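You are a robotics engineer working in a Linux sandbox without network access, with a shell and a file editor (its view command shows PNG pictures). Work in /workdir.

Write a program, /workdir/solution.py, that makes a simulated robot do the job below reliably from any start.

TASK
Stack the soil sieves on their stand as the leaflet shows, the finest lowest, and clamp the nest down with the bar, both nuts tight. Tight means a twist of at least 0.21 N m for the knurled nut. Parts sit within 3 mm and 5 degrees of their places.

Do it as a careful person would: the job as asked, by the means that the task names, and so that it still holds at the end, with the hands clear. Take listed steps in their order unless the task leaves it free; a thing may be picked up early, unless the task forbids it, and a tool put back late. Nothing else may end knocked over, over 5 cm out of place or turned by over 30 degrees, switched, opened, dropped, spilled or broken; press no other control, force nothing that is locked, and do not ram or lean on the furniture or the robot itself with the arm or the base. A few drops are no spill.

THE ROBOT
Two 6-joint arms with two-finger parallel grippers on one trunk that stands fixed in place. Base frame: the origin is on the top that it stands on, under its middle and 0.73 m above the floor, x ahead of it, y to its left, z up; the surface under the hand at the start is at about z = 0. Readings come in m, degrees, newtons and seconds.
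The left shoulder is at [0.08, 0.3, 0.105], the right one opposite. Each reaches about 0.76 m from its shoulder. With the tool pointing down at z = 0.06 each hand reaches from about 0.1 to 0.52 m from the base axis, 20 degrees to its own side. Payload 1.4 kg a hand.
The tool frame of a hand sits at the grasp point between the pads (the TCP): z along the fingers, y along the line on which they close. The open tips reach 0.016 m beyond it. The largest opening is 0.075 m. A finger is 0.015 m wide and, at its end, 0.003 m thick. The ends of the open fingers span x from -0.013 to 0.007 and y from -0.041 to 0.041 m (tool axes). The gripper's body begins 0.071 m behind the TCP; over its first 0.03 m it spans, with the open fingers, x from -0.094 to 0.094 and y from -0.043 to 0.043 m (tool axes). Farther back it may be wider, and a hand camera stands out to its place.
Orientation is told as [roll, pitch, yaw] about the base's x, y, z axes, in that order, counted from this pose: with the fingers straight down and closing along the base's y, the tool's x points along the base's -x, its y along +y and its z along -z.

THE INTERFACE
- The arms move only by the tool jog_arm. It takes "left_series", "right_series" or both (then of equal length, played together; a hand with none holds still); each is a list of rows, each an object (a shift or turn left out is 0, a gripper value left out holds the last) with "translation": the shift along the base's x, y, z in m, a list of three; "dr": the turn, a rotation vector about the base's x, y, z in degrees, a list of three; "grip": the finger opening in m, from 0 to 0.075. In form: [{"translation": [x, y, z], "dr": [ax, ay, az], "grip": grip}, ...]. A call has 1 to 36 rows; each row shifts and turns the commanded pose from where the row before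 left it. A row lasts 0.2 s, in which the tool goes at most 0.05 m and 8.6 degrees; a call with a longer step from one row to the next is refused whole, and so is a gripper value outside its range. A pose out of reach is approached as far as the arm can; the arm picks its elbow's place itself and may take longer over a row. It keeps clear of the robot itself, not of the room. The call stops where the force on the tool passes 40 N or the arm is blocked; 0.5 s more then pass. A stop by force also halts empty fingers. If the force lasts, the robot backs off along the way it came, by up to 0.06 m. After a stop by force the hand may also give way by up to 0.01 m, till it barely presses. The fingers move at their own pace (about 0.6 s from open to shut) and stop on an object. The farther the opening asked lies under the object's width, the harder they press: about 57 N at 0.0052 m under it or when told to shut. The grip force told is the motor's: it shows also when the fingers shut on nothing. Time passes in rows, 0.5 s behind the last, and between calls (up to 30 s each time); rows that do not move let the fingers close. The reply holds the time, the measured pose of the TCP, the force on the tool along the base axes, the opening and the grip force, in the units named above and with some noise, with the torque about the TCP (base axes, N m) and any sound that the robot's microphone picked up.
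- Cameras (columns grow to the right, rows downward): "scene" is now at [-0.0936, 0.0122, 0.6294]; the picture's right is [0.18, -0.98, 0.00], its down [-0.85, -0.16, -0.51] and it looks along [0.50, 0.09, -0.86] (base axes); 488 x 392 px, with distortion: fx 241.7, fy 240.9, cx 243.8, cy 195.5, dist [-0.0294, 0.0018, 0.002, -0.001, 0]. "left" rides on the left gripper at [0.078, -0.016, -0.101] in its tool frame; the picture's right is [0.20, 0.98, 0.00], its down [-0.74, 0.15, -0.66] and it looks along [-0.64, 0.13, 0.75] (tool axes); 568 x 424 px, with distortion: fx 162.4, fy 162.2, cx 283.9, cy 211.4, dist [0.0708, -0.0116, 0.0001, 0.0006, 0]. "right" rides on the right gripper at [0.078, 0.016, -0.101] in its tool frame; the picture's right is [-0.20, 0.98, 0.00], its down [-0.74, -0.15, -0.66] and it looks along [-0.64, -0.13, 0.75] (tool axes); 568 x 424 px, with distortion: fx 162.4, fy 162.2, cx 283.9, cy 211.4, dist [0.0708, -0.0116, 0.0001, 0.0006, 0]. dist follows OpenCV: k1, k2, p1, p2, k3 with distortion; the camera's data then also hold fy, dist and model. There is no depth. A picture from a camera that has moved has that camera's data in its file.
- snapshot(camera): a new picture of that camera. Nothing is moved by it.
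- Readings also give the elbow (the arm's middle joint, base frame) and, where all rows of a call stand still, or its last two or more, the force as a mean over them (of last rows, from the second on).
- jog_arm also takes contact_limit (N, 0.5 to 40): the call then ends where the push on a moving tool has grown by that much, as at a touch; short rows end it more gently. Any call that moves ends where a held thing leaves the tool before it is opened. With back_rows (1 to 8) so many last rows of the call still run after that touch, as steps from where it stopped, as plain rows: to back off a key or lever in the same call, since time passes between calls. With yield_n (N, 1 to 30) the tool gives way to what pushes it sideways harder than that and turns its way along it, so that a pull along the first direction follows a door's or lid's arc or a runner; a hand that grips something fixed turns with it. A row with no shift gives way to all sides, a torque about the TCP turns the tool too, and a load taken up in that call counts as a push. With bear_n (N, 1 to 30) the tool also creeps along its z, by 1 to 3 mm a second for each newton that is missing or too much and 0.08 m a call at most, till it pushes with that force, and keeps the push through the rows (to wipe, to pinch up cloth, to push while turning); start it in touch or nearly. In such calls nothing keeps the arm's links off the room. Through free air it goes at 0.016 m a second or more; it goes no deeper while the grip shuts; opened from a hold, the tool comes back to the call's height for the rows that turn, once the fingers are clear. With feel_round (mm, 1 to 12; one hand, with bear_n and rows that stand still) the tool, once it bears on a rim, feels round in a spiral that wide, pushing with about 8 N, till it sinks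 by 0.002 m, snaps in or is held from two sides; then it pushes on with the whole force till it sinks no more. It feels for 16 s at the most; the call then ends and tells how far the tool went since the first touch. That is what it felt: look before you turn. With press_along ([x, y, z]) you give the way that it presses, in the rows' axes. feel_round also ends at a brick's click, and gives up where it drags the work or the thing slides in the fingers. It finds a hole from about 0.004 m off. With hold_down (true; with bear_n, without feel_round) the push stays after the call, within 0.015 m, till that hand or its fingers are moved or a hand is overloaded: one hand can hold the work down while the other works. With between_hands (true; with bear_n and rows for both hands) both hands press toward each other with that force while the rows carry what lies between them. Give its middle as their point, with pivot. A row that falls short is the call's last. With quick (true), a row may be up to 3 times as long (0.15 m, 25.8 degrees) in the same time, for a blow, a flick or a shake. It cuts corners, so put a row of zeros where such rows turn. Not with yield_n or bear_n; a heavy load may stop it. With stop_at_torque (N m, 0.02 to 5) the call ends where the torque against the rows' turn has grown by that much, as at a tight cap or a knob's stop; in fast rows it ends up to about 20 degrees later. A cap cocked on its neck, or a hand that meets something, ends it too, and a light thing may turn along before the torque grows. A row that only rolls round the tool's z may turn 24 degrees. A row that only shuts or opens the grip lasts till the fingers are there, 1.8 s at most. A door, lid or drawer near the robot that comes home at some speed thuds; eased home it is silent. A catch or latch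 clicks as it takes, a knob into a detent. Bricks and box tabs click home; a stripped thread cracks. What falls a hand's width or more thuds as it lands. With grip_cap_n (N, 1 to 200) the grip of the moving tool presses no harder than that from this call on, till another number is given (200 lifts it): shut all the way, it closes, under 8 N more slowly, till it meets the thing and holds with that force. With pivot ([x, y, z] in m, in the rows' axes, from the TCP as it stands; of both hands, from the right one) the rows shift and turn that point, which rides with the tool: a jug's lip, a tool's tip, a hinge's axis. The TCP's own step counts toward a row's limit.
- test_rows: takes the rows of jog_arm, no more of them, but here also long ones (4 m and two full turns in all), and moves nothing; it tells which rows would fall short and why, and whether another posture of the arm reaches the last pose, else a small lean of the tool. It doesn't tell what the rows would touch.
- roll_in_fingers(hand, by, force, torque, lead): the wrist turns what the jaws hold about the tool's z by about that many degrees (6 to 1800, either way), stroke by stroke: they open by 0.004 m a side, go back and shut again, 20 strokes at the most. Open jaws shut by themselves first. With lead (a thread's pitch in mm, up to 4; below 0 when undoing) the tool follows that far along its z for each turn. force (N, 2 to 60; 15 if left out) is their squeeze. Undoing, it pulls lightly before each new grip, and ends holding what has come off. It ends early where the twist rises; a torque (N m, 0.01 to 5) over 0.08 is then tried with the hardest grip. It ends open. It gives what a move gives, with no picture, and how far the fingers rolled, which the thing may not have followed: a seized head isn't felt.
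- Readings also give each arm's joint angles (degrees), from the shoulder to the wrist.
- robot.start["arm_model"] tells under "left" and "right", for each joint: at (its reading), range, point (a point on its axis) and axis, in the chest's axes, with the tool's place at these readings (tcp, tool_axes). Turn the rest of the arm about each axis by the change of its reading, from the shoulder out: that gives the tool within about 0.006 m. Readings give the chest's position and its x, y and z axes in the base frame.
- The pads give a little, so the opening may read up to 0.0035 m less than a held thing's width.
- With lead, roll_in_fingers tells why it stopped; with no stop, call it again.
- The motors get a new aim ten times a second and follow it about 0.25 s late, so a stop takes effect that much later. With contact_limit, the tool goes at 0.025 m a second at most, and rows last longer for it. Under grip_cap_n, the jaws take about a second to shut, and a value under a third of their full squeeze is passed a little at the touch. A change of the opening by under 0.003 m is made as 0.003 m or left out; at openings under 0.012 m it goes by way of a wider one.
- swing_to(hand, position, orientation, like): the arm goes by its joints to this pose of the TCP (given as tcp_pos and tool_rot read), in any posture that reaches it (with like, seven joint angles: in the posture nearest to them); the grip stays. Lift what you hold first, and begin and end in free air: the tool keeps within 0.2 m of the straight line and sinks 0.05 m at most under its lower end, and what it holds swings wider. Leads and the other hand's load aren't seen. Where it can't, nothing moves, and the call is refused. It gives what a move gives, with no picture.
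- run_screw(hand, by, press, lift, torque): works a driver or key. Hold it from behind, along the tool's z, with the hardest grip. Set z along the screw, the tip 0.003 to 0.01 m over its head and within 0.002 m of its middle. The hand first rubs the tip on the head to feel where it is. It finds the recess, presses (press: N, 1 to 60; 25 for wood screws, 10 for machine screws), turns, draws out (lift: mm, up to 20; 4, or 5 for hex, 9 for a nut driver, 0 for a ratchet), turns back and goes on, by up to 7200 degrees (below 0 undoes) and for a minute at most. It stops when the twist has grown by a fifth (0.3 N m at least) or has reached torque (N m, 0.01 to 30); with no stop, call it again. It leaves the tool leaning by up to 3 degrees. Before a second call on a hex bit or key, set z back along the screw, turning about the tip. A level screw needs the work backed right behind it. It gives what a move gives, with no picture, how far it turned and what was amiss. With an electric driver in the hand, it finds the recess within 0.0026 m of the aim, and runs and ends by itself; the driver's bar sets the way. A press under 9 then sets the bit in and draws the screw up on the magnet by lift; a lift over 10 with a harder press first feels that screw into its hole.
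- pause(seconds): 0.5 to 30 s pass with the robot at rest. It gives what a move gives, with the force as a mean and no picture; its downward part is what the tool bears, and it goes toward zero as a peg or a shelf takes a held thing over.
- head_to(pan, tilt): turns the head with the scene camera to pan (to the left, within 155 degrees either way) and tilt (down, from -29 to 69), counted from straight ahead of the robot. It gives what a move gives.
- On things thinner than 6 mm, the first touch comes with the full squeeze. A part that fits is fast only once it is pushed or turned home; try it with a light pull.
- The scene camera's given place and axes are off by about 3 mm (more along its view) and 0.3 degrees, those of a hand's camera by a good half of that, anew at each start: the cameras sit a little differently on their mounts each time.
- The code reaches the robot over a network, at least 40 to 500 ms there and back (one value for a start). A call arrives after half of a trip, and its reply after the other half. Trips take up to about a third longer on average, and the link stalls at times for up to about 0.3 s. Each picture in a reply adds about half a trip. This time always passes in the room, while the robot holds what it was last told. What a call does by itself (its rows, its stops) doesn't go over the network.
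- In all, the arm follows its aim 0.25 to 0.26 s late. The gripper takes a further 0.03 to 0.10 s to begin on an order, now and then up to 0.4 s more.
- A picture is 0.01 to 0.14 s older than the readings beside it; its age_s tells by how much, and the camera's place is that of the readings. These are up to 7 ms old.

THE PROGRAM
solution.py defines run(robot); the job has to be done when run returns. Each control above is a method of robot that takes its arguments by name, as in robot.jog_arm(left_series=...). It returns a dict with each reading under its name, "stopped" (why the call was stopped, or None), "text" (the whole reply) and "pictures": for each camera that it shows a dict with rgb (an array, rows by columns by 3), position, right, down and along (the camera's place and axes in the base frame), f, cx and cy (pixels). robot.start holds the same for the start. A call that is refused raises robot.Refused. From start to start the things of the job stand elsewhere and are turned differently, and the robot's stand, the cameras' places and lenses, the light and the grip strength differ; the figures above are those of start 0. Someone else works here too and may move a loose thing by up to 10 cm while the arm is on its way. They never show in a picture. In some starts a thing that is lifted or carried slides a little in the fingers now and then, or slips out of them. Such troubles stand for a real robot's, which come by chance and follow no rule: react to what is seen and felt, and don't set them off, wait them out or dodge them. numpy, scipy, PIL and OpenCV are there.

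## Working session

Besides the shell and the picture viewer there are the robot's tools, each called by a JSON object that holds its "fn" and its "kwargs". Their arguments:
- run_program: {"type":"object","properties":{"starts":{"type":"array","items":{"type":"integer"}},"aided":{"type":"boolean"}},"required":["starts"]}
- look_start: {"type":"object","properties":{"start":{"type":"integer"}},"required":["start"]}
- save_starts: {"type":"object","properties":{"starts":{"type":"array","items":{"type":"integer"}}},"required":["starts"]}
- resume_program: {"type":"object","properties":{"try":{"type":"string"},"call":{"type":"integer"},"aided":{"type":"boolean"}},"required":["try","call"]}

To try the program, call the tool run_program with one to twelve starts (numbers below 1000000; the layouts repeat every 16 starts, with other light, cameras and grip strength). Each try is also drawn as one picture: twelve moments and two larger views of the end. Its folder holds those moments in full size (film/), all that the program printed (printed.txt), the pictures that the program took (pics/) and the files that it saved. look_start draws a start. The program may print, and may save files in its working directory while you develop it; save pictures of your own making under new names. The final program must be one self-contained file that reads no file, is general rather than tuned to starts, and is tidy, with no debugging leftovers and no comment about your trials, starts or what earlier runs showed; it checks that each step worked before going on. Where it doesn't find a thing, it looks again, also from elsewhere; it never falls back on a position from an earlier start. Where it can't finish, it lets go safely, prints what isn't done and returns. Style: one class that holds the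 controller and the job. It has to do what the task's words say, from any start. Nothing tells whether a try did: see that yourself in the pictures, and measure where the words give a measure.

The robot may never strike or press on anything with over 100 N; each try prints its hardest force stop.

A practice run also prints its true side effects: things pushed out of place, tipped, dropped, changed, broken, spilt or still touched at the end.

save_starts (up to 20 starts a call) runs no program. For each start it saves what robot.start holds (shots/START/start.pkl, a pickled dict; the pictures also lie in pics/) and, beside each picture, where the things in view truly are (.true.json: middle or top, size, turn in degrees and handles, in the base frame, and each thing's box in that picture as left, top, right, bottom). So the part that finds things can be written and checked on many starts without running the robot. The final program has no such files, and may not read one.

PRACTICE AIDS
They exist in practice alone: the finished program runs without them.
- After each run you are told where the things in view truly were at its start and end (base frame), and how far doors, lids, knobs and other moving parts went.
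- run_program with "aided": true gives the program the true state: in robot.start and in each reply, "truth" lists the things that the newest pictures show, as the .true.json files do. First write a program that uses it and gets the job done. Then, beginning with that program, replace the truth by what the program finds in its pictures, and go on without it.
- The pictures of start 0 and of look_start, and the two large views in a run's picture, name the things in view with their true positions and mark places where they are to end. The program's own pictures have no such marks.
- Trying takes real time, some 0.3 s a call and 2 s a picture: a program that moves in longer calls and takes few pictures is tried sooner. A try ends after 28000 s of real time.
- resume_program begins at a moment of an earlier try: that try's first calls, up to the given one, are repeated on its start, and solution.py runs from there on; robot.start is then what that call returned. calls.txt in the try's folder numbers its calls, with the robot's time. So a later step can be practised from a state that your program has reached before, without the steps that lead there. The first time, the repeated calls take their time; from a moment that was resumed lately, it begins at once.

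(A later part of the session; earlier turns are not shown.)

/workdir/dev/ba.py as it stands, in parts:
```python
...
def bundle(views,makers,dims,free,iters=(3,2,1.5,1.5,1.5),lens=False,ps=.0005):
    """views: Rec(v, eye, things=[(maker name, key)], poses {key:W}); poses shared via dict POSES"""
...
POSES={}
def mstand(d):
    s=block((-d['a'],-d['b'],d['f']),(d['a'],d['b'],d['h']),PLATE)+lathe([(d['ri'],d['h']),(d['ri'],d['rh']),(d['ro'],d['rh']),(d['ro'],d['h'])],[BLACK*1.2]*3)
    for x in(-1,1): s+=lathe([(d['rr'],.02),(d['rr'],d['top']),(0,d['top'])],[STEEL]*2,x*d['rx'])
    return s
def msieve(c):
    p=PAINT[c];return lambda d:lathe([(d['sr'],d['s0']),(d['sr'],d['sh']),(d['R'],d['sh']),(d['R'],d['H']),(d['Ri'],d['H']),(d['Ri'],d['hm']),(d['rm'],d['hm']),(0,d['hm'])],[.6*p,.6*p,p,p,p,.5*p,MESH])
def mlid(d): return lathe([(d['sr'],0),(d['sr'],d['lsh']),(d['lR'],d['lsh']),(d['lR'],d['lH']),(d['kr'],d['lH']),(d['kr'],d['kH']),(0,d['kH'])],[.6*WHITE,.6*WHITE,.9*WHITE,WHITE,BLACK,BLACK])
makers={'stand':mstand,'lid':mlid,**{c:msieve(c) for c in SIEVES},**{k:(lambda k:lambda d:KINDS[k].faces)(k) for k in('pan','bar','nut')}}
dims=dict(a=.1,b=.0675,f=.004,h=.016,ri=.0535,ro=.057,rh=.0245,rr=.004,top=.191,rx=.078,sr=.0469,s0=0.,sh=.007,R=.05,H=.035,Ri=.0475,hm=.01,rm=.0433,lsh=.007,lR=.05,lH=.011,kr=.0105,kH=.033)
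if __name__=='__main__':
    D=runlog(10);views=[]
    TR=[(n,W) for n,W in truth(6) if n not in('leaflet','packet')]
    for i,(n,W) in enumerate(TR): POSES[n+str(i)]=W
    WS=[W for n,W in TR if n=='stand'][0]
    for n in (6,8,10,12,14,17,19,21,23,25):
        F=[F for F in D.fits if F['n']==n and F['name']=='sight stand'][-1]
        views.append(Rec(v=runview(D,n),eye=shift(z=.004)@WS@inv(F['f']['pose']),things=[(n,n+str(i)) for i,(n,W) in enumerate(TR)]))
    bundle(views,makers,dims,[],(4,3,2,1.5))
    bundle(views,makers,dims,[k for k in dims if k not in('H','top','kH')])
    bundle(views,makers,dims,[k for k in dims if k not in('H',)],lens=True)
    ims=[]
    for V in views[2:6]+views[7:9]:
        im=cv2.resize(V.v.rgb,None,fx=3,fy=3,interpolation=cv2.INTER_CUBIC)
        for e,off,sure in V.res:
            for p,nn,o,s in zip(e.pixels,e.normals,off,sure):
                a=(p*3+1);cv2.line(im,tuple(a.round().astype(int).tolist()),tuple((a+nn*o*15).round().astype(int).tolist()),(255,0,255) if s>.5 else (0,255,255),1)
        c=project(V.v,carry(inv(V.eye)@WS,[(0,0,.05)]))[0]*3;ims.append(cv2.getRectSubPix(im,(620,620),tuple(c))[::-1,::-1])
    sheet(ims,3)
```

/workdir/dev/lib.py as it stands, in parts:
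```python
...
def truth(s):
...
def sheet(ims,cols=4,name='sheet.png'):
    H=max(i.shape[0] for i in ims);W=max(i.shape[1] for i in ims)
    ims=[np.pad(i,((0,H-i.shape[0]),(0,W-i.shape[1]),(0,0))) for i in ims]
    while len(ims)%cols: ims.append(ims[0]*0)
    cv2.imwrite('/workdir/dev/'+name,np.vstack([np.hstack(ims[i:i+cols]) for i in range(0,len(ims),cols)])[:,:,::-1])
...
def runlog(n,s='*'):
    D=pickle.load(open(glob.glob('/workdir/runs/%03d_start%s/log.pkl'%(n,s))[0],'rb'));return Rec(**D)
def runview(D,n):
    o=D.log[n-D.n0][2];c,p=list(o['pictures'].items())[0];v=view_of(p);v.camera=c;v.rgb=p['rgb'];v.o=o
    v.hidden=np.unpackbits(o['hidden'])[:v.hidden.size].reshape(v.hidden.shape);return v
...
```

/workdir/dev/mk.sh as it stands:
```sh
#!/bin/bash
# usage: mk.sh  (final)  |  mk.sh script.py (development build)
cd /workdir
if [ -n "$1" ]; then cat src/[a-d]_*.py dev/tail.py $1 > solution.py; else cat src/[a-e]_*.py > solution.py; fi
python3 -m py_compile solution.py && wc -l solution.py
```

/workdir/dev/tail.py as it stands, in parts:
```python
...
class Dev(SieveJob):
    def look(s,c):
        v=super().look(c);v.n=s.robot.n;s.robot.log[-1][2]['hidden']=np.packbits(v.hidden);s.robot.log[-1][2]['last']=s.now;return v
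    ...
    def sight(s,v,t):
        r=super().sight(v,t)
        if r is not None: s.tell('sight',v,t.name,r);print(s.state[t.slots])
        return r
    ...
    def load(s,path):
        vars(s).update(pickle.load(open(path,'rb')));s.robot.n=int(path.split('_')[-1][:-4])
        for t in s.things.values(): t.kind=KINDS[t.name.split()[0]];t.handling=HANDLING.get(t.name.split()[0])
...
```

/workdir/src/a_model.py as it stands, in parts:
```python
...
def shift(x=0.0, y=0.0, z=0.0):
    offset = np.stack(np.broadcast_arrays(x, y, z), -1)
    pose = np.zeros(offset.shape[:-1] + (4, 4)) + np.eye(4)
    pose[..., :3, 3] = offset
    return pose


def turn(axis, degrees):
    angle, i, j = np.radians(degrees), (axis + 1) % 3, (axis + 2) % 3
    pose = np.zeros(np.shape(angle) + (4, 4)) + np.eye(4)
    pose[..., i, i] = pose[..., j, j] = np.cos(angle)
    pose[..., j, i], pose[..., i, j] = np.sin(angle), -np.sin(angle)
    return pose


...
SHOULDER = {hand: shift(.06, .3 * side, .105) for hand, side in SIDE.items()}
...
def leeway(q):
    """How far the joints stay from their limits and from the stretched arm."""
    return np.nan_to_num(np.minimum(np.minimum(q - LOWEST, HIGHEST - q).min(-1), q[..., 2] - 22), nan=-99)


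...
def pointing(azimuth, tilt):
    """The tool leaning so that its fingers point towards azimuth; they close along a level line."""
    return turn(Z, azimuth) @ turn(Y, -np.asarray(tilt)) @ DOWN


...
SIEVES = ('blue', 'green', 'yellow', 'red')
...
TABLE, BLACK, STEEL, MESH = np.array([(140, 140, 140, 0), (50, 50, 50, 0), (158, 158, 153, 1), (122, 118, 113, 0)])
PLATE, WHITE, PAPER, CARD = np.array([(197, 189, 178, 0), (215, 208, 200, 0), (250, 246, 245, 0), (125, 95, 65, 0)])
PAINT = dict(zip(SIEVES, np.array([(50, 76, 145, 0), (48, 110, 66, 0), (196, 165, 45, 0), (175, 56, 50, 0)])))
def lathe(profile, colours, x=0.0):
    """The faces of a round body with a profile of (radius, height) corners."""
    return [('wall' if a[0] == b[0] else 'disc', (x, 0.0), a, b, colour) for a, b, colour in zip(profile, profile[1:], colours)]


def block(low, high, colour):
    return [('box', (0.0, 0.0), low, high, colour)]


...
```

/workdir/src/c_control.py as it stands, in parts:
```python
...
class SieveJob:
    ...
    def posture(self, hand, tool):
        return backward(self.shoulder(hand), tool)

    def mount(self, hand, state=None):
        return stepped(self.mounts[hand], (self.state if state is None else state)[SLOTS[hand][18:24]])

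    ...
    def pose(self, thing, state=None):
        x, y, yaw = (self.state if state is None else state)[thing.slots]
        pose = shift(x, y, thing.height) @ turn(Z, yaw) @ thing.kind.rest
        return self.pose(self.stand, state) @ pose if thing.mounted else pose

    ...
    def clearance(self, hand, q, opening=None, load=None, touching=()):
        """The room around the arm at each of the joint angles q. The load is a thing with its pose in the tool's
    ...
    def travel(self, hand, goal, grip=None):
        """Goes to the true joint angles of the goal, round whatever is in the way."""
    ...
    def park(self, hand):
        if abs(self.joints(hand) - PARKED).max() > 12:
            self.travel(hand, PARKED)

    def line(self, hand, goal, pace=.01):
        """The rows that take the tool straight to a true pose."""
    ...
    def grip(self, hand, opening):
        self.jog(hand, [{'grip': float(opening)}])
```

```bash
cd /workdir; cat runs/015_start6/out.txt | head -32 | cut -c1-160; ls runs/015_start6/pics
```

```text
  route left 2 0.3s room 0.029
  #69 jog_ l 12 t129.7 [0.278, 0.0141, 0.1924] F [-2.1, 4.0, -3.7] T [-0.08, 0.01, -0.02] w 0.003 53.8   
  @70 l watch blue True sc 0.61 ev 234 su 0.1 d [-0.2  0.1 -0.1 -0.1  0.   0.1] [10.2 49.1 29.1] lean 0.4
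  #71 jog_ r 1 t131.2 [0.288, -0.3095, 0.4702] F [0.2, -1.1, 0.0] T [0.0, 0.02, 0.01] w 0.075 0.0   
  route right 2 0.2s room 0.024
  #72 jog_ r 16 t135.1 [0.3311, -0.1221, 0.3058] F [-1.5, 0.3, -1.2] T [0.01, -0.01, -0.07] w 0.075 0.1  [('right hand out of reach, approached as far as the ar
  route right 3 0.4s room 0.031
  #74 jog_ r 8 t138.0 [0.3312, -0.1221, 0.3058] F [-1.0, -0.8, -0.3] T [-0.02, -0.02, -0.04] w 0.075 0.1  [('right hand out of reach, approached as far as the a
  route right 2 0.2s room 0.025
  #76 jog_ r 8 t140.8 [0.3312, -0.1221, 0.3058] F [-0.5, 0.7, -0.9] T [-0.02, 0.07, 0.01] w 0.075 0.1  [('right hand out of reach, approached as far as the arm 
  route right 2 0.2s room 0.030
  #78 jog_ r 10 t143.4 [0.3313, -0.1221, 0.3058] F [-0.8, -0.1, -0.6] T [-0.02, 0.06, -0.04] w 0.075 0.2  [('right hand out of reach, approached as far as the a
  route right 3 0.3s room 0.029
  #80 jog_ r 9 t146.2 [0.3313, -0.1221, 0.3058] F [-1.1, 0.8, 0.6] T [0.02, 0.04, 0.0] w 0.075 0.1  [('right hand out of reach, approached as far as the arm can
  route right 4 0.3s room 0.025
  #82 jog_ r 12 t149.1 [0.3313, -0.1221, 0.3058] F [-1.1, 0.5, -0.7] T [-0.01, 0.03, -0.02] w 0.075 0.0  [('right hand out of reach, approached as far as the ar
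  route right 3 0.3s room 0.028
  #84 jog_ r 12 t152.0 [0.3314, -0.1221, 0.3058] F [0.5, -0.6, -0.1] T [-0.04, 0.02, 0.0] w 0.075 0.0  [('right hand out of reach, approached as far as the arm 
left [ 0.3  0.4 -0.  -0.6 -1.6 -0.6] [0.  0.2 0.1 0.2 0.5 0. ] [-0.9  0.6  0.9] base [ -5.    0.6  -0.5   2.  -17.5   1.3] sd [0.5 0.3 0.6 0.3 0.2 0.3] [0.8 0.7
right [-0.5  0.3 -0.1  2.9  3.7 -1.8] [0.  0.4 0.3 0.2 0.4 0. ] [-1.9  0.8  1.1] base [11.2 -8.8 -0.2 -9.8 -9.9 -2.7] sd [0.5 0.4 0.6 0.4 0.1 0.2] [0.9 0.7 1.1]
leaflet True [ 0.5254 -0.0524  0.    ] -0.2 [0.0041 0.0042 1.2399]
stand True [ 0.3879 -0.0196  0.    ] 90.0 [0.0017 0.0017 0.2583]
packet True [ 0.6322 -0.5109  0.    ] 1.3 [0.0057 0.0057 5.0237]
lid True [0.2481 0.2121 0.    ] 0.0 [0.002  0.0017 0.    ]
blue True [0.2704 0.0594 0.1599] 0.0 [0.001 0.001 0.   ]
green True [ 0.2268 -0.3748  0.    ] 0.0 [0.0023 0.0021 0.    ]
yellow True [0.3894 0.1575 0.    ] 0.0 [0.0019 0.0017 0.    ]
red True [ 0.2715 -0.2009  0.    ] 0.0 [0.0018 0.0017 0.    ]
pan True [ 0.3885 -0.0186  0.0167] 90.0 [0.0004 0.0004 0.    ]
nut 1 True [ 0.4976 -0.3528  0.    ] 0.0 [0.0023 0.0021 0.    ]
nut 2 True [ 0.4323 -0.3624  0.    ] 0.0 [0.0027 0.0025 0.    ]
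bar True [0.4671 0.3615 0.    ] 87.5 [0.0029 0.0024 0.9621]
087_left.json
087_left.png
089_left.json
089_left.png
093_right.json
093_right.png
095_right.json
095_right.png
097_right.json
097_right.png
100_right.json
100_right.png
102_right.json
102_right.png
104_right.json
104_right.png
107_right.json
107_right.png
```

```bash
cd /workdir; cat > dev/s1.py <<'EOF'
def side(j,h,target,span,el):
    best=None;out=np.degrees(np.arctan2(*(target-SHOULDER[h][:3,3])[1::-1]))
    for az in out+np.arange(-60,61,15):
        d=np.array([np.cos(np.radians(az))*np.cos(np.radians(el)),np.sin(np.radians(az))*np.cos(np.radians(el)),-np.sin(np.radians(el))])
        C=np.array([pointing(az,tl)@turn(Z,roll)@j.mount(h) for roll in (0,-20,20) for tl in range(0,110,5)]);C[:,:3,3]=target-span*d
        q=j.posture(h,C@inv(j.mount(h)));ok=j.leeway(h,q)>3
        if not ok.any(): continue
        room=j.clearance(h,q[ok]);m=np.where(room>.008,C[ok][:,:3,2]@d+5*np.minimum(room,.02),-9)
        if m.max()>.6 and(best is None or m.max()>best[0]): best=m.max(),q[ok][m.argmax()]
    if best is None: print('no view',span,el);return
    j.travel(h,best[1]);return j.look(h)
def script(j,p):
    j.load('/workdir/runs/012_start6/ck_58.pkl')
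    j.things['pan'].height=.018
    j.park('right');j.grip('right',.075)
    for h,L in (('right',(('red',.005,.13,14),('red',.005,.16,10),('red',.02,.15,35),('red',.02,.15,65),('green',.005,.12,15),('green',.005,.2,8),('nut 2',.008,.09,16),('nut 2',.008,.12,12),('nut 2',.01,.1,45),('nut 2',.01,.14,75),('pan',.01,.16,8),('pan',.01,.2,25),('stand',.18,.2,5))),
                ('left',(('yellow',.005,.13,14),('yellow',.02,.17,30),('lid',.005,.12,15),('lid',.005,.15,40),('bar',.008,.13,14),('bar',.008,.15,40),('bar',.008,.16,70),('pan',.01,.17,10),('stand',.18,.17,0),('stand',.18,.17,20)))):
        for n,z,sp,el in L:
            t=j.things[n];print('VIEW',n,sp,el)
            try:
                v=side(j,h,j.pose(t)[:3,3]+(0,0,z),sp,el)
                if v: j.sight(v,t)
            except RuntimeError as e: print(e)
        j.park(h)
EOF
dev/mk.sh dev/s1.py
```

```text
1132 solution.py
```

{"fn": "resume_program", "kwargs": {"try": "012_start6", "call": 58, "aided": true}}

```text
start 6: the program ran to its end; ended at 202 s after 38 calls; force stops 0; side effects: none; picture: runs/016_start6/film.png
truly, at the start (base frame, m): sieve stand middle [0.39, -0.018, 0.096], turned 90.0 degrees; sieve pan middle [0.437, -0.53, 0.015], turned -44.0 degrees; blue sieve middle [0.219, 0.348, 0.018], turned -92.0 degrees; green sieve middle [0.228, -0.372, 0.018], turned 120.0 degrees; yellow sieve middle [0.391, 0.159, 0.018], turned -87.0 degrees; red sieve middle [0.273, -0.199, 0.018], turned -73.0 degrees; sieve lid middle [0.251, 0.214, 0.017], turned -168.0 degrees; clamp bar middle [0.47, 0.364, 0.008], turned 87.0 degrees; knurled nut middle [0.499, -0.35, 0.01], turned -76.0 degrees; knurled nut middle [0.434, -0.36, 0.01], turned 94.0 degrees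; sieve leaflet middle [0.624, -0.056, 0.133], turned -90.0 degrees; soil bag packet middle [0.64, -0.5, 0.025], turned -86.0 degrees
truly, at the end (base frame, m): sieve stand middle [0.39, -0.018, 0.096], turned 90.0 degrees; sieve pan middle [0.39, -0.017, 0.033], turned 53.0 degrees; blue sieve middle [0.219, 0.348, 0.018], turned -92.0 degrees; green sieve middle [0.228, -0.372, 0.018], turned 120.0 degrees; yellow sieve middle [0.391, 0.159, 0.018], turned -87.0 degrees; red sieve middle [0.273, -0.199, 0.018], turned -73.0 degrees; sieve lid middle [0.251, 0.214, 0.017], turned -168.0 degrees; clamp bar middle [0.47, 0.364, 0.008], turned 87.0 degrees; knurled nut middle [0.499, -0.35, 0.01], turned -76.0 degrees; knurled nut middle [0.423, -0.419, 0.01], turned 93.0 degrees
real 74 s, 96 calls
```

```bash
cd /workdir; cat runs/016_start6/out.txt | grep -v "route\|jog_" | cut -c1-160
```

```text
VIEW red 0.13 14
no view 0.13 14
VIEW red 0.16 10
no view 0.16 10
VIEW red 0.15 35
  @62 r sight red True sc 0.63 ev 324 su 0.3 d [ 0.5  0.1  0.1  0.1 -0.  -0.1] [ 0.2715 -0.201   0.    ]
VIEW red 0.15 65
  @64 r sight red True sc 0.69 ev 365 su 1.0 d [-0.8 -0.3 -0.6 -0.  -0.2 -0.2] [ 0.2715 -0.2011  0.    ]
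VIEW green 0.12 15
no view 0.12 15
VIEW green 0.2 8
no view 0.2 8
VIEW nut 2 0.09 16
no view 0.09 16
VIEW nut 2 0.12 12
no view 0.12 12
VIEW nut 2 0.1 45
  @66 r sight nut 2 True sc 0.75 ev 84 su 0.3 d [-0.5  0.5 -0.4 -0.  -0.  -0. ] [ 0.4319 -0.3626  0.    ]
VIEW nut 2 0.14 75
  @68 r sight nut 2 False sc 0.00 ev 61 su 0.0 d [ 0.2  0.1  0.1 -0.   0.  -0. ] [ 0.4319 -0.3626  0.    ]
VIEW pan 0.16 8
  @70 r sight pan True sc 0.66 ev 124 su 8.2 d [-1.7 -0.1 -0.7  1.2 -0.3  0.1] [ 0.0008 -0.0004  0.    ]
VIEW pan 0.2 25
  @72 r sight pan True sc 0.65 ev 152 su 0.4 d [-0.5 -0.5 -0.4  0.  -0.   0.1] [ 0.0007 -0.0004  0.    ]
VIEW stand 0.2 5
  @74 r sight stand True sc 0.71 ev 398 su 1.3 d [-0.6 -0.   1.2 -0.   0.1  0.1] [ 0.388  -0.0196 89.9624]
VIEW yellow 0.13 14
  @77 l sight yellow True sc 0.64 ev 318 su 1.5 d [-1.6 -1.1 -0.6 -0.1 -0.1  0.2] [0.3895 0.1575 0.    ]
VIEW yellow 0.17 30
  @79 l sight yellow True sc 0.69 ev 311 su 1.0 d [-0.1  0.2 -0.5  0.4  0.1  0.1] [0.3895 0.1574 0.    ]
VIEW lid 0.12 15
  @81 l sight lid True sc 0.65 ev 229 su 2.3 d [ 0.8  0.3  0.7 -0.6 -0.1  0.2] [0.2481 0.2124 0.    ]
VIEW lid 0.15 40
  @83 l sight lid True sc 0.74 ev 202 su 0.5 d [ 0.6 -0.7 -0.6  0.1  0.1  0.2] [0.248  0.2124 0.    ]
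VIEW bar 0.13 14
  @85 l sight bar True sc 0.67 ev 180 su 1.9 d [ 3.3  0.4 -1.1 -0.1 -0.3  0.5] [ 0.4686  0.3631 87.2679]
VIEW bar 0.15 40
  @87 l sight bar True sc 0.82 ev 159 su 2.4 d [-0.5  0.3 -1.7  0.1  0.3 -0.1] [ 0.4682  0.3632 87.3711]
VIEW bar 0.16 70
  @89 l sight bar True sc 0.79 ev 134 su 2.5 d [-1.2  0.6 -1.  -0.   0.2  0.2] [ 0.4678  0.3627 87.3486]
VIEW pan 0.17 10
  @91 l sight pan True sc 0.66 ev 143 su 2.9 d [-0.1  0.2 -0.8  0.7  0.1 -0.1] [ 0.0007 -0.0003  0.    ]
VIEW stand 0.17 0
  @93 l sight stand True sc 0.66 ev 341 su 2.2 d [ 0.7 -0.4  0.   0.5  0.4  0.1] [ 0.388  -0.0197 89.9868]
VIEW stand 0.17 20
  @95 l sight stand True sc 0.68 ev 382 su 2.0 d [ 1.7 -0.6  0.2  0.1 -0.1 -0.1] [ 0.388  -0.0197 89.9796]
left [ 0.3  0.4  0.3 -1.1 -1.6 -0.7] [0.  0.2 0.1 0.5 0.5 0. ] [-1.6  0.6  0.5] base [ -5.7   0.1   1.1   2.  -16.    1.5] sd [0.5 0.3 0.5 0.2 0.1 0.2] [0.6 0.6
right [-0.6  0.5 -0.5  3.4  3.7 -1.8] [0.  0.3 0.2 0.3 0.2 0. ] [-1.6  1.1  0.1] base [ 11.   -8.5  -3.   -9.7 -10.2  -3. ] sd [0.5 0.3 0.5 0.3 0.1 0.2] [0.7 0.
leaflet True [ 0.5255 -0.0525  0.    ] -0.2 [0.0041 0.0042 1.2389]
stand True [ 0.388  -0.0197  0.    ] 90.0 [0.0017 0.0017 0.2488]
packet True [ 0.6322 -0.5109  0.    ] 1.3 [0.0057 0.0057 5.0237]
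lid True [0.2483 0.2125 0.    ] 0.0 [0.002  0.0017 0.    ]
blue True [0.2172 0.3471 0.    ] 0.0 [0.0024 0.0021 0.    ]
green True [ 0.2266 -0.3749  0.    ] 0.0 [0.0023 0.0021 0.    ]
yellow True [0.3894 0.1573 0.    ] 0.0 [0.0019 0.0017 0.    ]
red True [ 0.2714 -0.201   0.    ] 0.0 [0.0018 0.0017 0.    ]
pan True [ 0.3883 -0.019   0.018 ] 90.0 [0.0003 0.0004 0.    ]
nut 1 True [ 0.4976 -0.3527  0.    ] 0.0 [0.0022 0.0021 0.    ]
nut 2 True [ 0.4323 -0.3625  0.    ] 0.0 [0.0022 0.002  0.    ]
bar True [0.4678 0.3626 0.    ] 87.3 [0.0024 0.0019 0.2819]
```

```bash
cd /workdir; OMP_NUM_THREADS=1 python3 dev/show.py 16 77 81 64 -b -g -s640
```

```text
(no output)
```

View /workdir/dev/sheet.png

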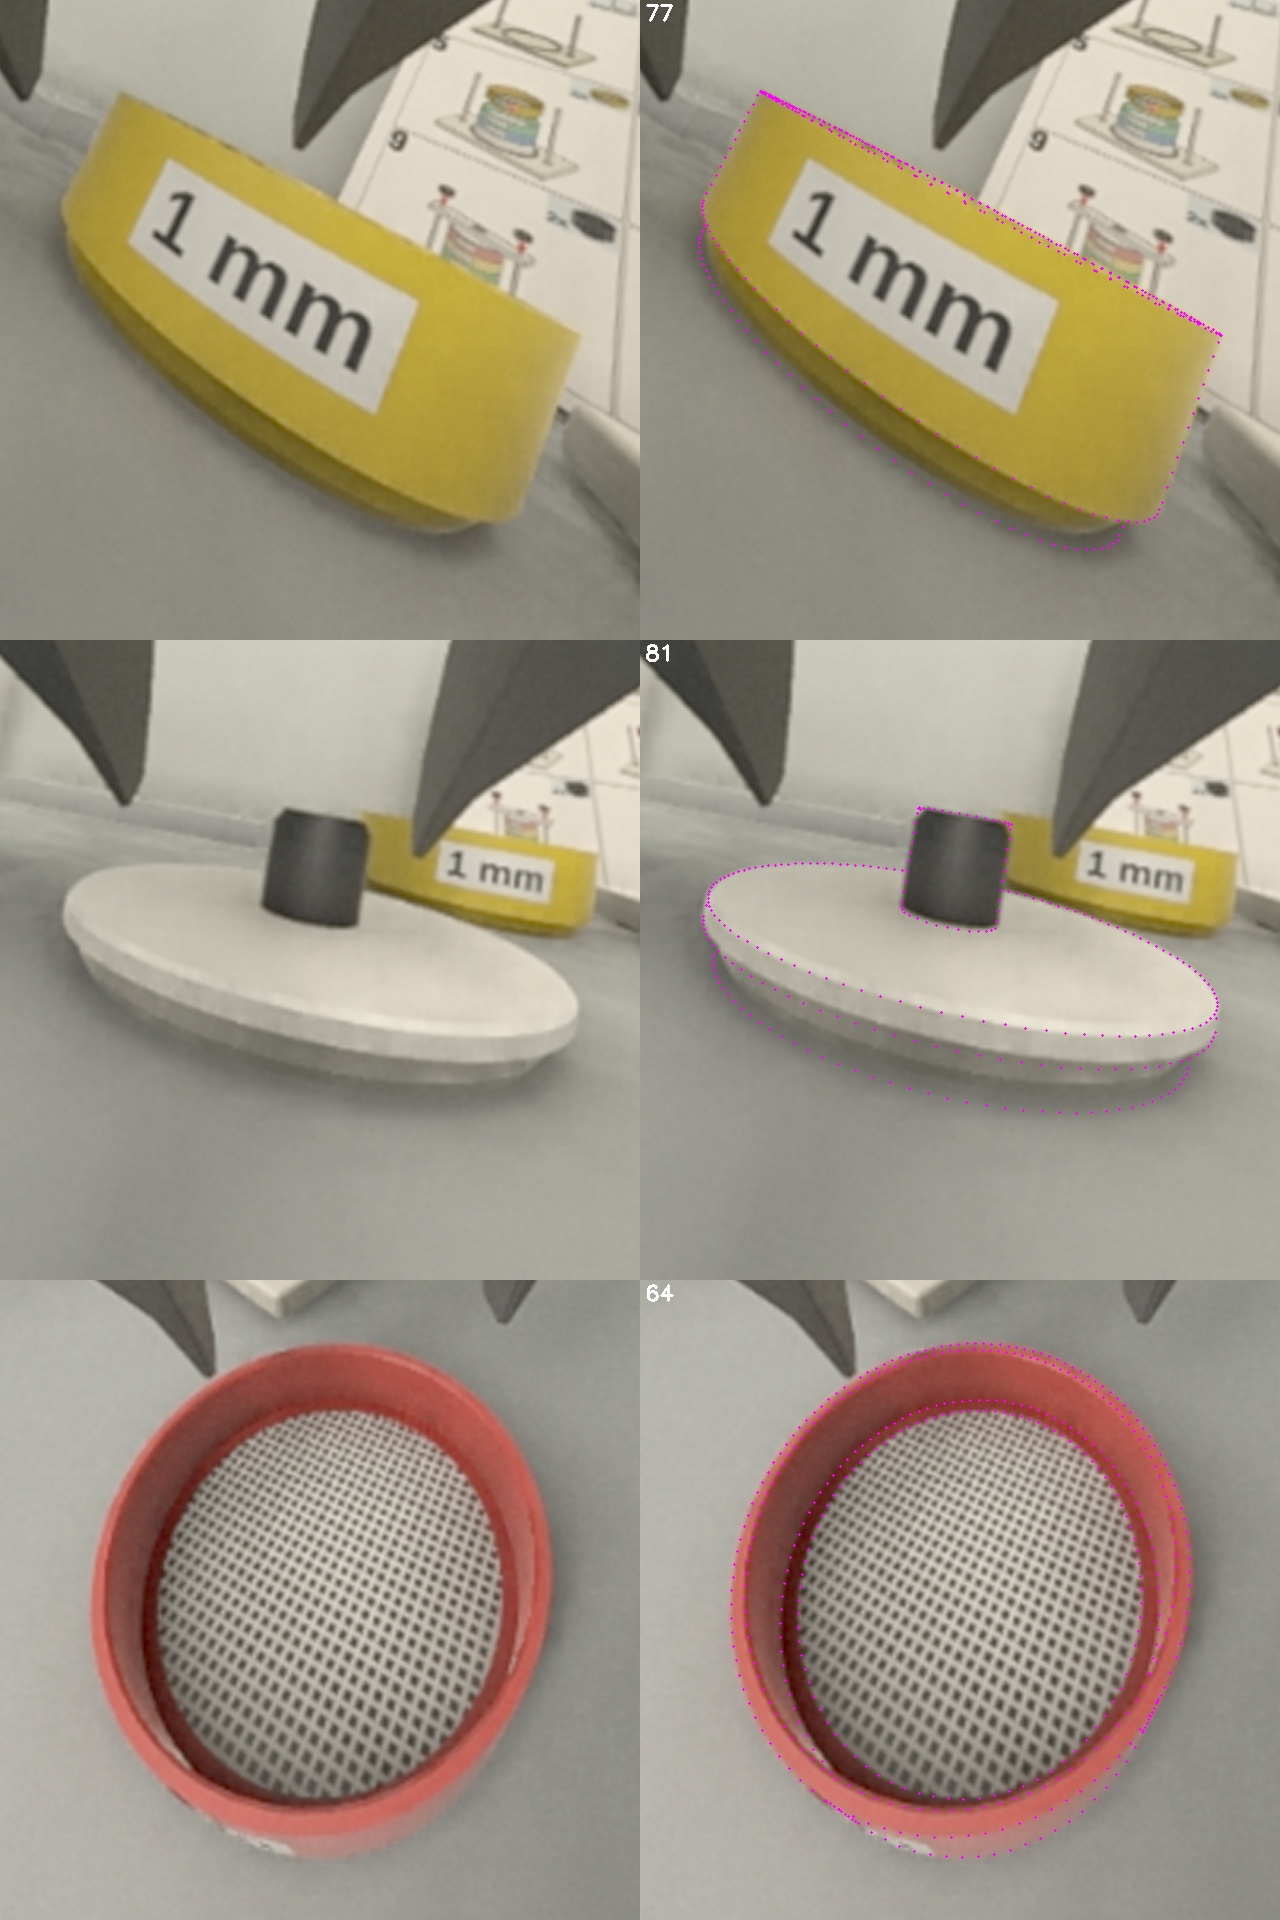

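```bash
cd /workdir; OMP_NUM_THREADS=1 python3 dev/show.py 16 85 87 89 66 91 95 -g -s620 -c3
```

```text
(no output)
```

View /workdir/dev/sheet.png

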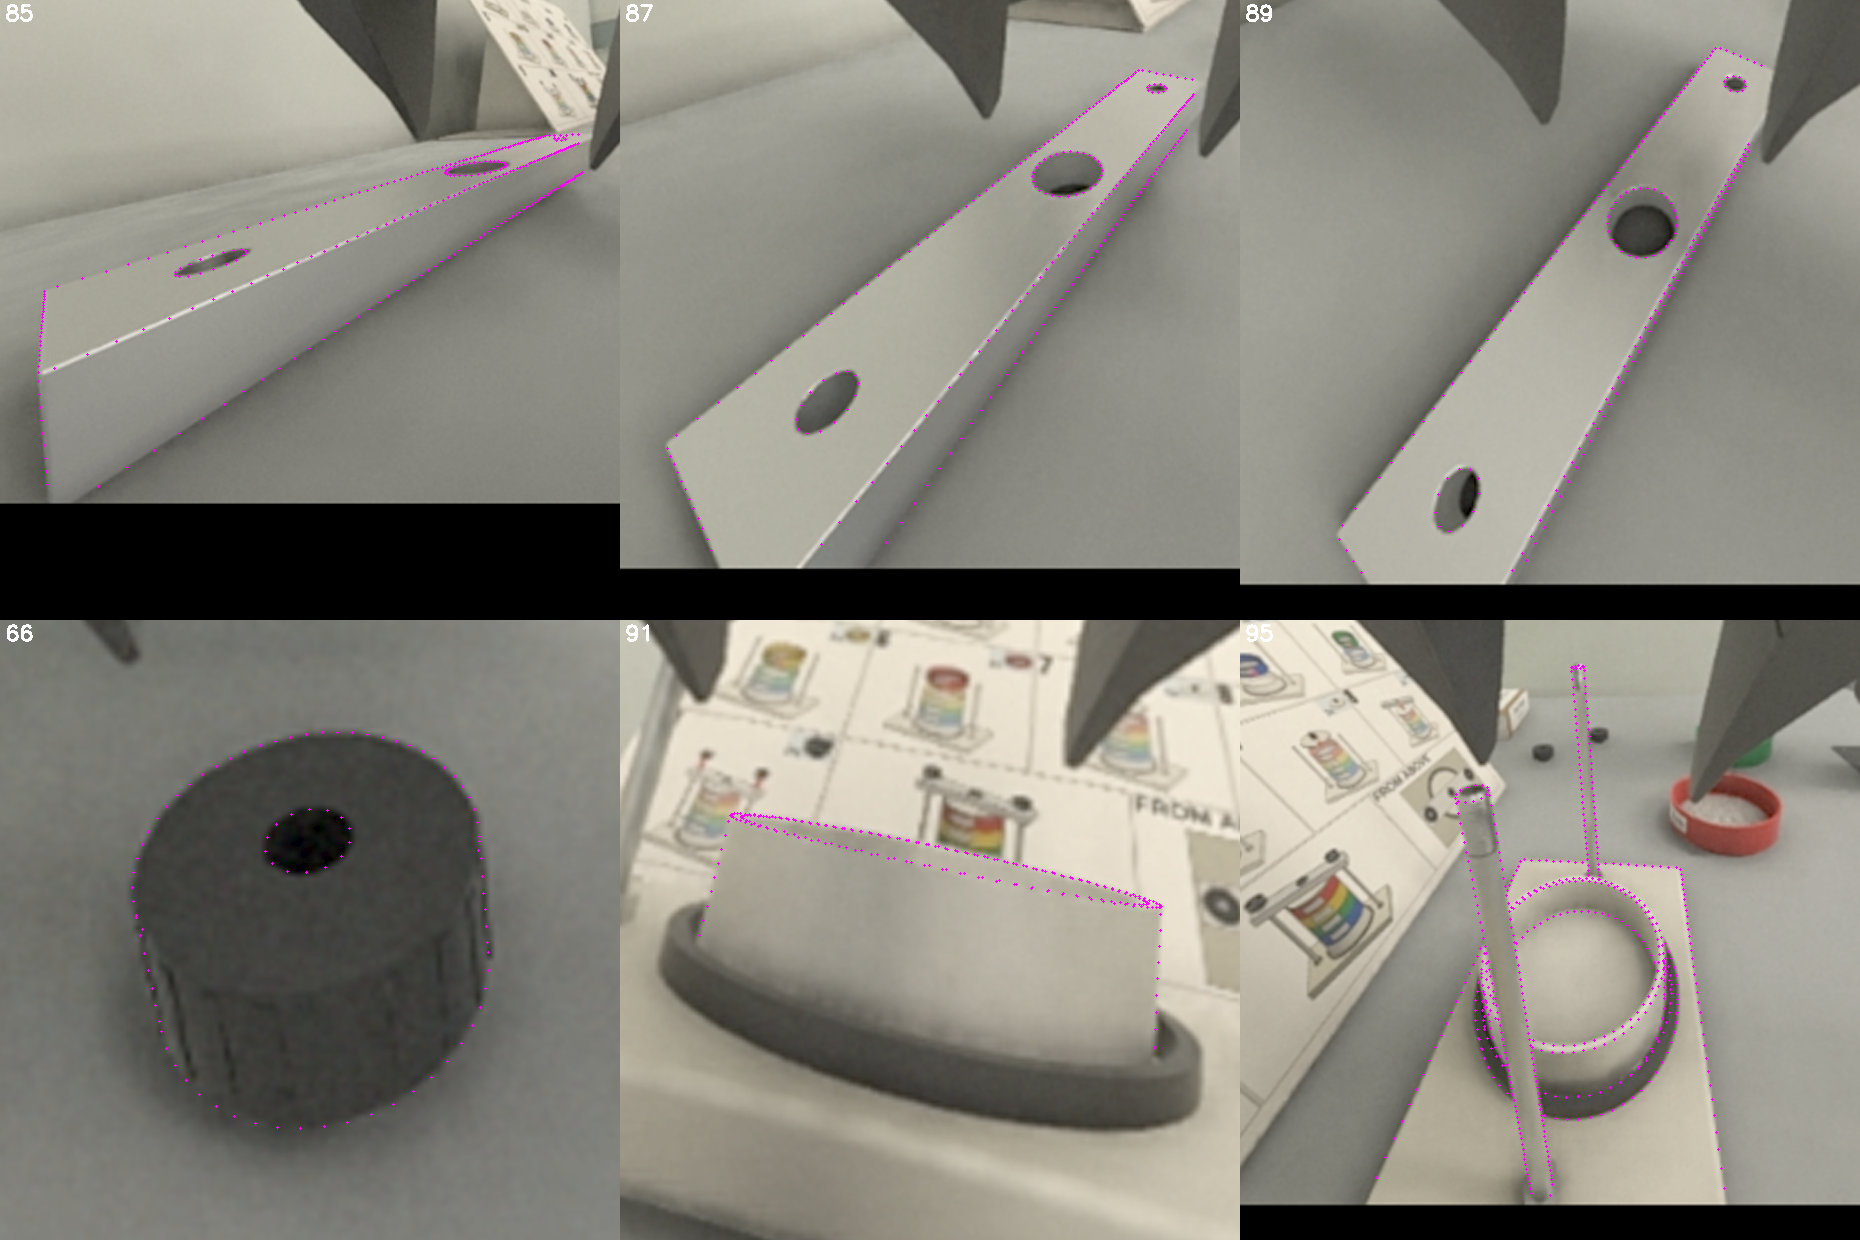

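```bash
cd /workdir; python3 - <<'EOF'
s=open('dev/ba.py').read()
i=s.index('def mstand')
s=s[:i]+'''def mstand(d):
    s=block((-d['a'],-d['b'],d['f']),(d['a'],d['b'],d['h']),PLATE)+lathe([(d['ri'],.018),(d['ri'],d['rh']),(d['ro'],d['rh']),(d['ro'],d['rb'])],[BLACK*1.2]*3)
    for x in(-1,1): s+=lathe([(d['rr'],.024),(d['rr'],d['top']),(0,d['top'])],[STEEL]*2,x*d['rx'])
    return s
def spig(d): return [(d['cr'],0),(d['cr'],d['ch']),(d['sr'],d['ch'])]
def msieve(c):
    p=PAINT[c];return lambda d:lathe(spig(d)+[(d['sr'],d['sh']),(d['R'],d['sh']),(d['R'],d['H']),(d['Ri'],d['H']),(d['Ri'],d['hm']),(d['rm'],d['hm']),(0,d['hm'])],[.5*p,.5*p,.6*p,.6*p,p,p,p,.5*p,MESH])
def mlid(d): return lathe(spig(d)+[(d['sr'],d['lsh']),(d['lR'],d['lsh']),(d['lR'],d['lH']),(d['kr'],d['lH']),(d['kr'],d['kH']),(0,d['kH'])],[.55*WHITE,.55*WHITE,.6*WHITE,.6*WHITE,.9*WHITE,WHITE,BLACK,BLACK])
def mpan(d): return lathe([(d['pR'],0),(d['pR'],d['pH']),(d['pRi'],d['pH']),(d['pRi'],d['pf']),(0,d['pf'])],[.95*WHITE,WHITE,1.05*WHITE,.86*WHITE])
def mbar(d):
    bar=block((-d['ba'],-d['bb'],0),(d['ba'],d['bb'],d['bh']),STEEL)+lathe([(d['bc'],d['bh']+1e-5),(0,d['bh']+1e-5)],[STEEL*.5])
    for x in(-1,1): bar+=lathe([(d['br'],d['bh']+1e-5),(0,d['bh']+1e-5)],[BLACK],x*d['bx'])
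    return bar
def mnut(d): return lathe([(d['nc'],0),(d['nc'],d['nb']),(d['nr'],d['nb']),(d['nr'],d['nH']),(d['nh'],d['nH']),(0,d['nH'])],[.9*BLACK]*4+[.2*BLACK])
makers={'stand':mstand,'lid':mlid,**{c:msieve(c) for c in SIEVES},'pan':mpan,'bar':mbar,'nut':mnut}
dims=dict(a=.1,b=.0678,f=.001,h=.017,ri=.0535,ro=.057,rh=.0255,rb=.018,rr=.004,top=.191,rx=.078,cr=.0435,ch=.003,sr=.0466,sh=.007,R=.05,H=.035,Ri=.0474,hm=.01,rm=.0433,lsh=.007,lR=.05,lH=.011,kr=.0105,kH=.033,
  pR=.05,pH=.03,pRi=.0475,pf=.0035,ba=.096,bb=.019,bh=.016,bc=.0125,br=.0049,bx=.078,nc=.01,nb=.006,nr=.016,nH=.02,nh=.004)
if __name__=='__main__':
    views=[]
    TR=[(n,W) for n,W in truth(6) if n not in('leaflet','packet')]
    for i,(n,W) in enumerate(TR): POSES[n+str(i)]=shift(.0020,.0015)@W@shift(0,0,0)
    for k in POSES: POSES[k]=shift(-.002,-.0015)@POSES[k]
    POSES['panon']=shift(.39,-.0175,.018)
    for run in (12,16):
      D=runlog(run)
      for n in sorted({F['n'] for F in D.fits if F['n']>4 and (run==16 or F['n']<34)}):
        Fs=[F for F in D.fits if F['n']==n and 'name' in F and F['f'] and F['f']['score']>.5]
        if not Fs: continue
        th=[(m,m+str(i)) for i,(m,W) in enumerate(TR) if not(run==16 and m=='pan') and not(run==16 and n>66 and m=='nut')]+[('pan','panon')]*(run==16)
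        views.append(Rec(n=n,v=runview(D,n),eye=shift(.002,.0017)@Fs[-1]['eye'],things=th))
    bundle(views,makers,dims,[],(4,3,2,1.5))
    bundle(views,makers,dims,[k for k in dims if k not in('H','top','kH','R')])
    bundle(views,makers,dims,[k for k in dims if k not in('R',)])
    bundle(views,makers,dims,[k for k in dims if k not in('R',)],lens=True)
    ims=[]
    for V in [V for V in views if V.n in (62,77,81,91,72,95)]:
        im=cv2.resize(V.v.rgb,None,fx=3,fy=3,interpolation=cv2.INTER_CUBIC)
        for e,off,sure in V.res:
            for p,nn,o,s in zip(e.pixels,e.normals,off,sure):
                a=(p*3+1);cv2.line(im,tuple(a.round().astype(int).tolist()),tuple((a+nn*o*15).round().astype(int).tolist()),(255,0,255) if s>.5 else (0,255,255),1)
        c=max(V.res,key=lambda r:len(r[1]))[0].pixels.mean(0)*3;ims.append(cv2.getRectSubPix(im,(620,620),tuple(c))[::-1,::-1])
    sheet(ims,3)
'''
open('dev/ba.py','w').write(s)
EOF
cd dev; OMP_NUM_THREADS=1 python3 ba.py
```

```text
{} lens [-0. -0. -0. -0.] mad 0.283
{'bar7': [-0.1, 0.1, 0.2], 'blue2': [-0.1, 0.9, 0.0], 'green3': [0.0, 0.0, 0.0], 'lid6': [-0.7, 0.0, -0.0], 'nut8': [-0.2, -0.1, -0.0], 'nut9': [-0.1, 0.0, 0.0], 'pan1': [0.0, -0.8, 0.0], 'panon': [0.2, 0.0, 0.0], 'red5': [0.6, -0.2, -0.0], 'stand0': [-0.3, 0.0, -0.0], 'yellow4': [0.6, -0.0, -0.0]}
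{'a': 99.89, 'b': 67.78, 'f': 1.15, 'h': 16.86, 'ri': 52.77, 'ro': 57.45, 'rh': 25.0, 'rb': 18.54, 'rr': 3.89, 'rx': 78.07, 'cr': 44.29, 'ch': 1.91, 'sr': 45.89, 'sh': 7.13, 'Ri': 47.37, 'hm': 10.18, 'rm': 43.16, 'lsh': 7.46, 'lR': 50.11, 'lH': 10.77, 'kr': 10.55, 'pR': 50.03, 'pH': 30.27, 'pRi': 47.49, 'pf': 4.64, 'ba': 96.24, 'bb': 19.07, 'bh': 15.33, 'bc': 12.59, 'br': 4.94, 'bx': 78.26, 'nc': 8.69, 'nb': 6.66, 'nr': 16.3, 'nH': 20.2, 'nh': 4.27} lens [-0. -0. -0. -0.] mad 0.247
{'bar7': [0.2, 0.2, 0.1], 'blue2': [-0.2, 0.3, -0.0], 'green3': [0.0, 0.0, 0.0], 'lid6': [-0.1, 0.1, -0.0], 'nut8': [0.0, -0.0, 0.0], 'nut9': [-0.3, -0.2, -0.0], 'pan1': [0.0, -0.2, 0.0], 'panon': [-0.1, -0.0, 0.0], 'red5': [0.3, -0.2, -0.0], 'stand0': [0.1, 0.0, 0.1], 'yellow4': [-0.1, 0.0, -0.0]}
{'a': 99.94, 'b': 67.79, 'f': 1.29, 'h': 16.81, 'ri': 52.67, 'ro': 57.49, 'rh': 24.91, 'rb': 18.53, 'rr': 3.89, 'top': 190.85, 'rx': 78.1, 'cr': 44.35, 'ch': 0.56, 'sr': 44.92, 'sh': 7.11, 'H': 35.01, 'Ri': 47.38, 'hm': 10.17, 'rm': 43.16, 'lsh': 7.44, 'lR': 50.17, 'lH': 10.67, 'kr': 10.63, 'kH': 32.58, 'pR': 50.05, 'pH': 30.28, 'pRi': 47.51, 'pf': 4.66, 'ba': 96.41, 'bb': 19.13, 'bh': 15.21, 'bc': 12.62, 'br': 4.93, 'bx': 78.39, 'nc': 8.67, 'nb': 6.73, 'nr': 16.33, 'nH': 20.23, 'nh': 4.28} lens [-0. -0. -0. -0.] mad 0.247
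{'bar7': [0.1, 0.3, 0.0], 'blue2': [-0.2, 0.1, -0.0], 'green3': [0.0, 0.0, 0.0], 'lid6': [-0.0, 0.1, -0.0], 'nut8': [-0.0, -0.1, 0.0], 'nut9': [-0.1, -0.1, 0.0], 'pan1': [0.0, -0.1, 0.0], 'panon': [0.0, -0.0, 0.0], 'red5': [0.1, -0.1, -0.0], 'stand0': [0.1, -0.0, 0.0], 'yellow4': [-0.0, 0.0, -0.0]}
{'a': 99.94, 'b': 67.82, 'f': 1.35, 'h': 16.86, 'ri': 52.72, 'ro': 57.52, 'rh': 24.98, 'rb': 18.61, 'rr': 3.88, 'top': 190.77, 'rx': 78.06, 'cr': 44.25, 'ch': -0.01, 'sr': 44.24, 'sh': 7.15, 'H': 35.09, 'Ri': 47.39, 'hm': 10.2, 'rm': 43.21, 'lsh': 7.48, 'lR': 50.16, 'lH': 10.68, 'kr': 10.68, 'kH': 32.53, 'pR': 50.05, 'pH': 30.33, 'pRi': 47.5, 'pf': 4.72, 'ba': 96.32, 'bb': 19.15, 'bh': 15.2, 'bc': 12.63, 'br': 4.94, 'bx': 78.31, 'nc': 8.63, 'nb': 6.8, 'nr': 16.34, 'nH': 20.25, 'nh': 4.27} lens [-0.0049 -0.0012 -0.276  -0.5706] mad 0.238
{'bar7': [-0.2, 0.3, 0.3], 'blue2': [-0.2, -0.1, -0.0], 'green3': [0.0, 0.0, 0.0], 'lid6': [0.1, -0.1, -0.0], 'nut8': [-0.2, -0.3, -0.0], 'nut9': [-0.1, -0.4, -0.0], 'pan1': [-0.1, -0.1, 0.0], 'panon': [0.3, 0.2, 0.0], 'red5': [0.0, 0.2, -0.0], 'stand0': [0.2, 0.2, 0.0], 'yellow4': [0.1, 0.2, -0.0]}
```

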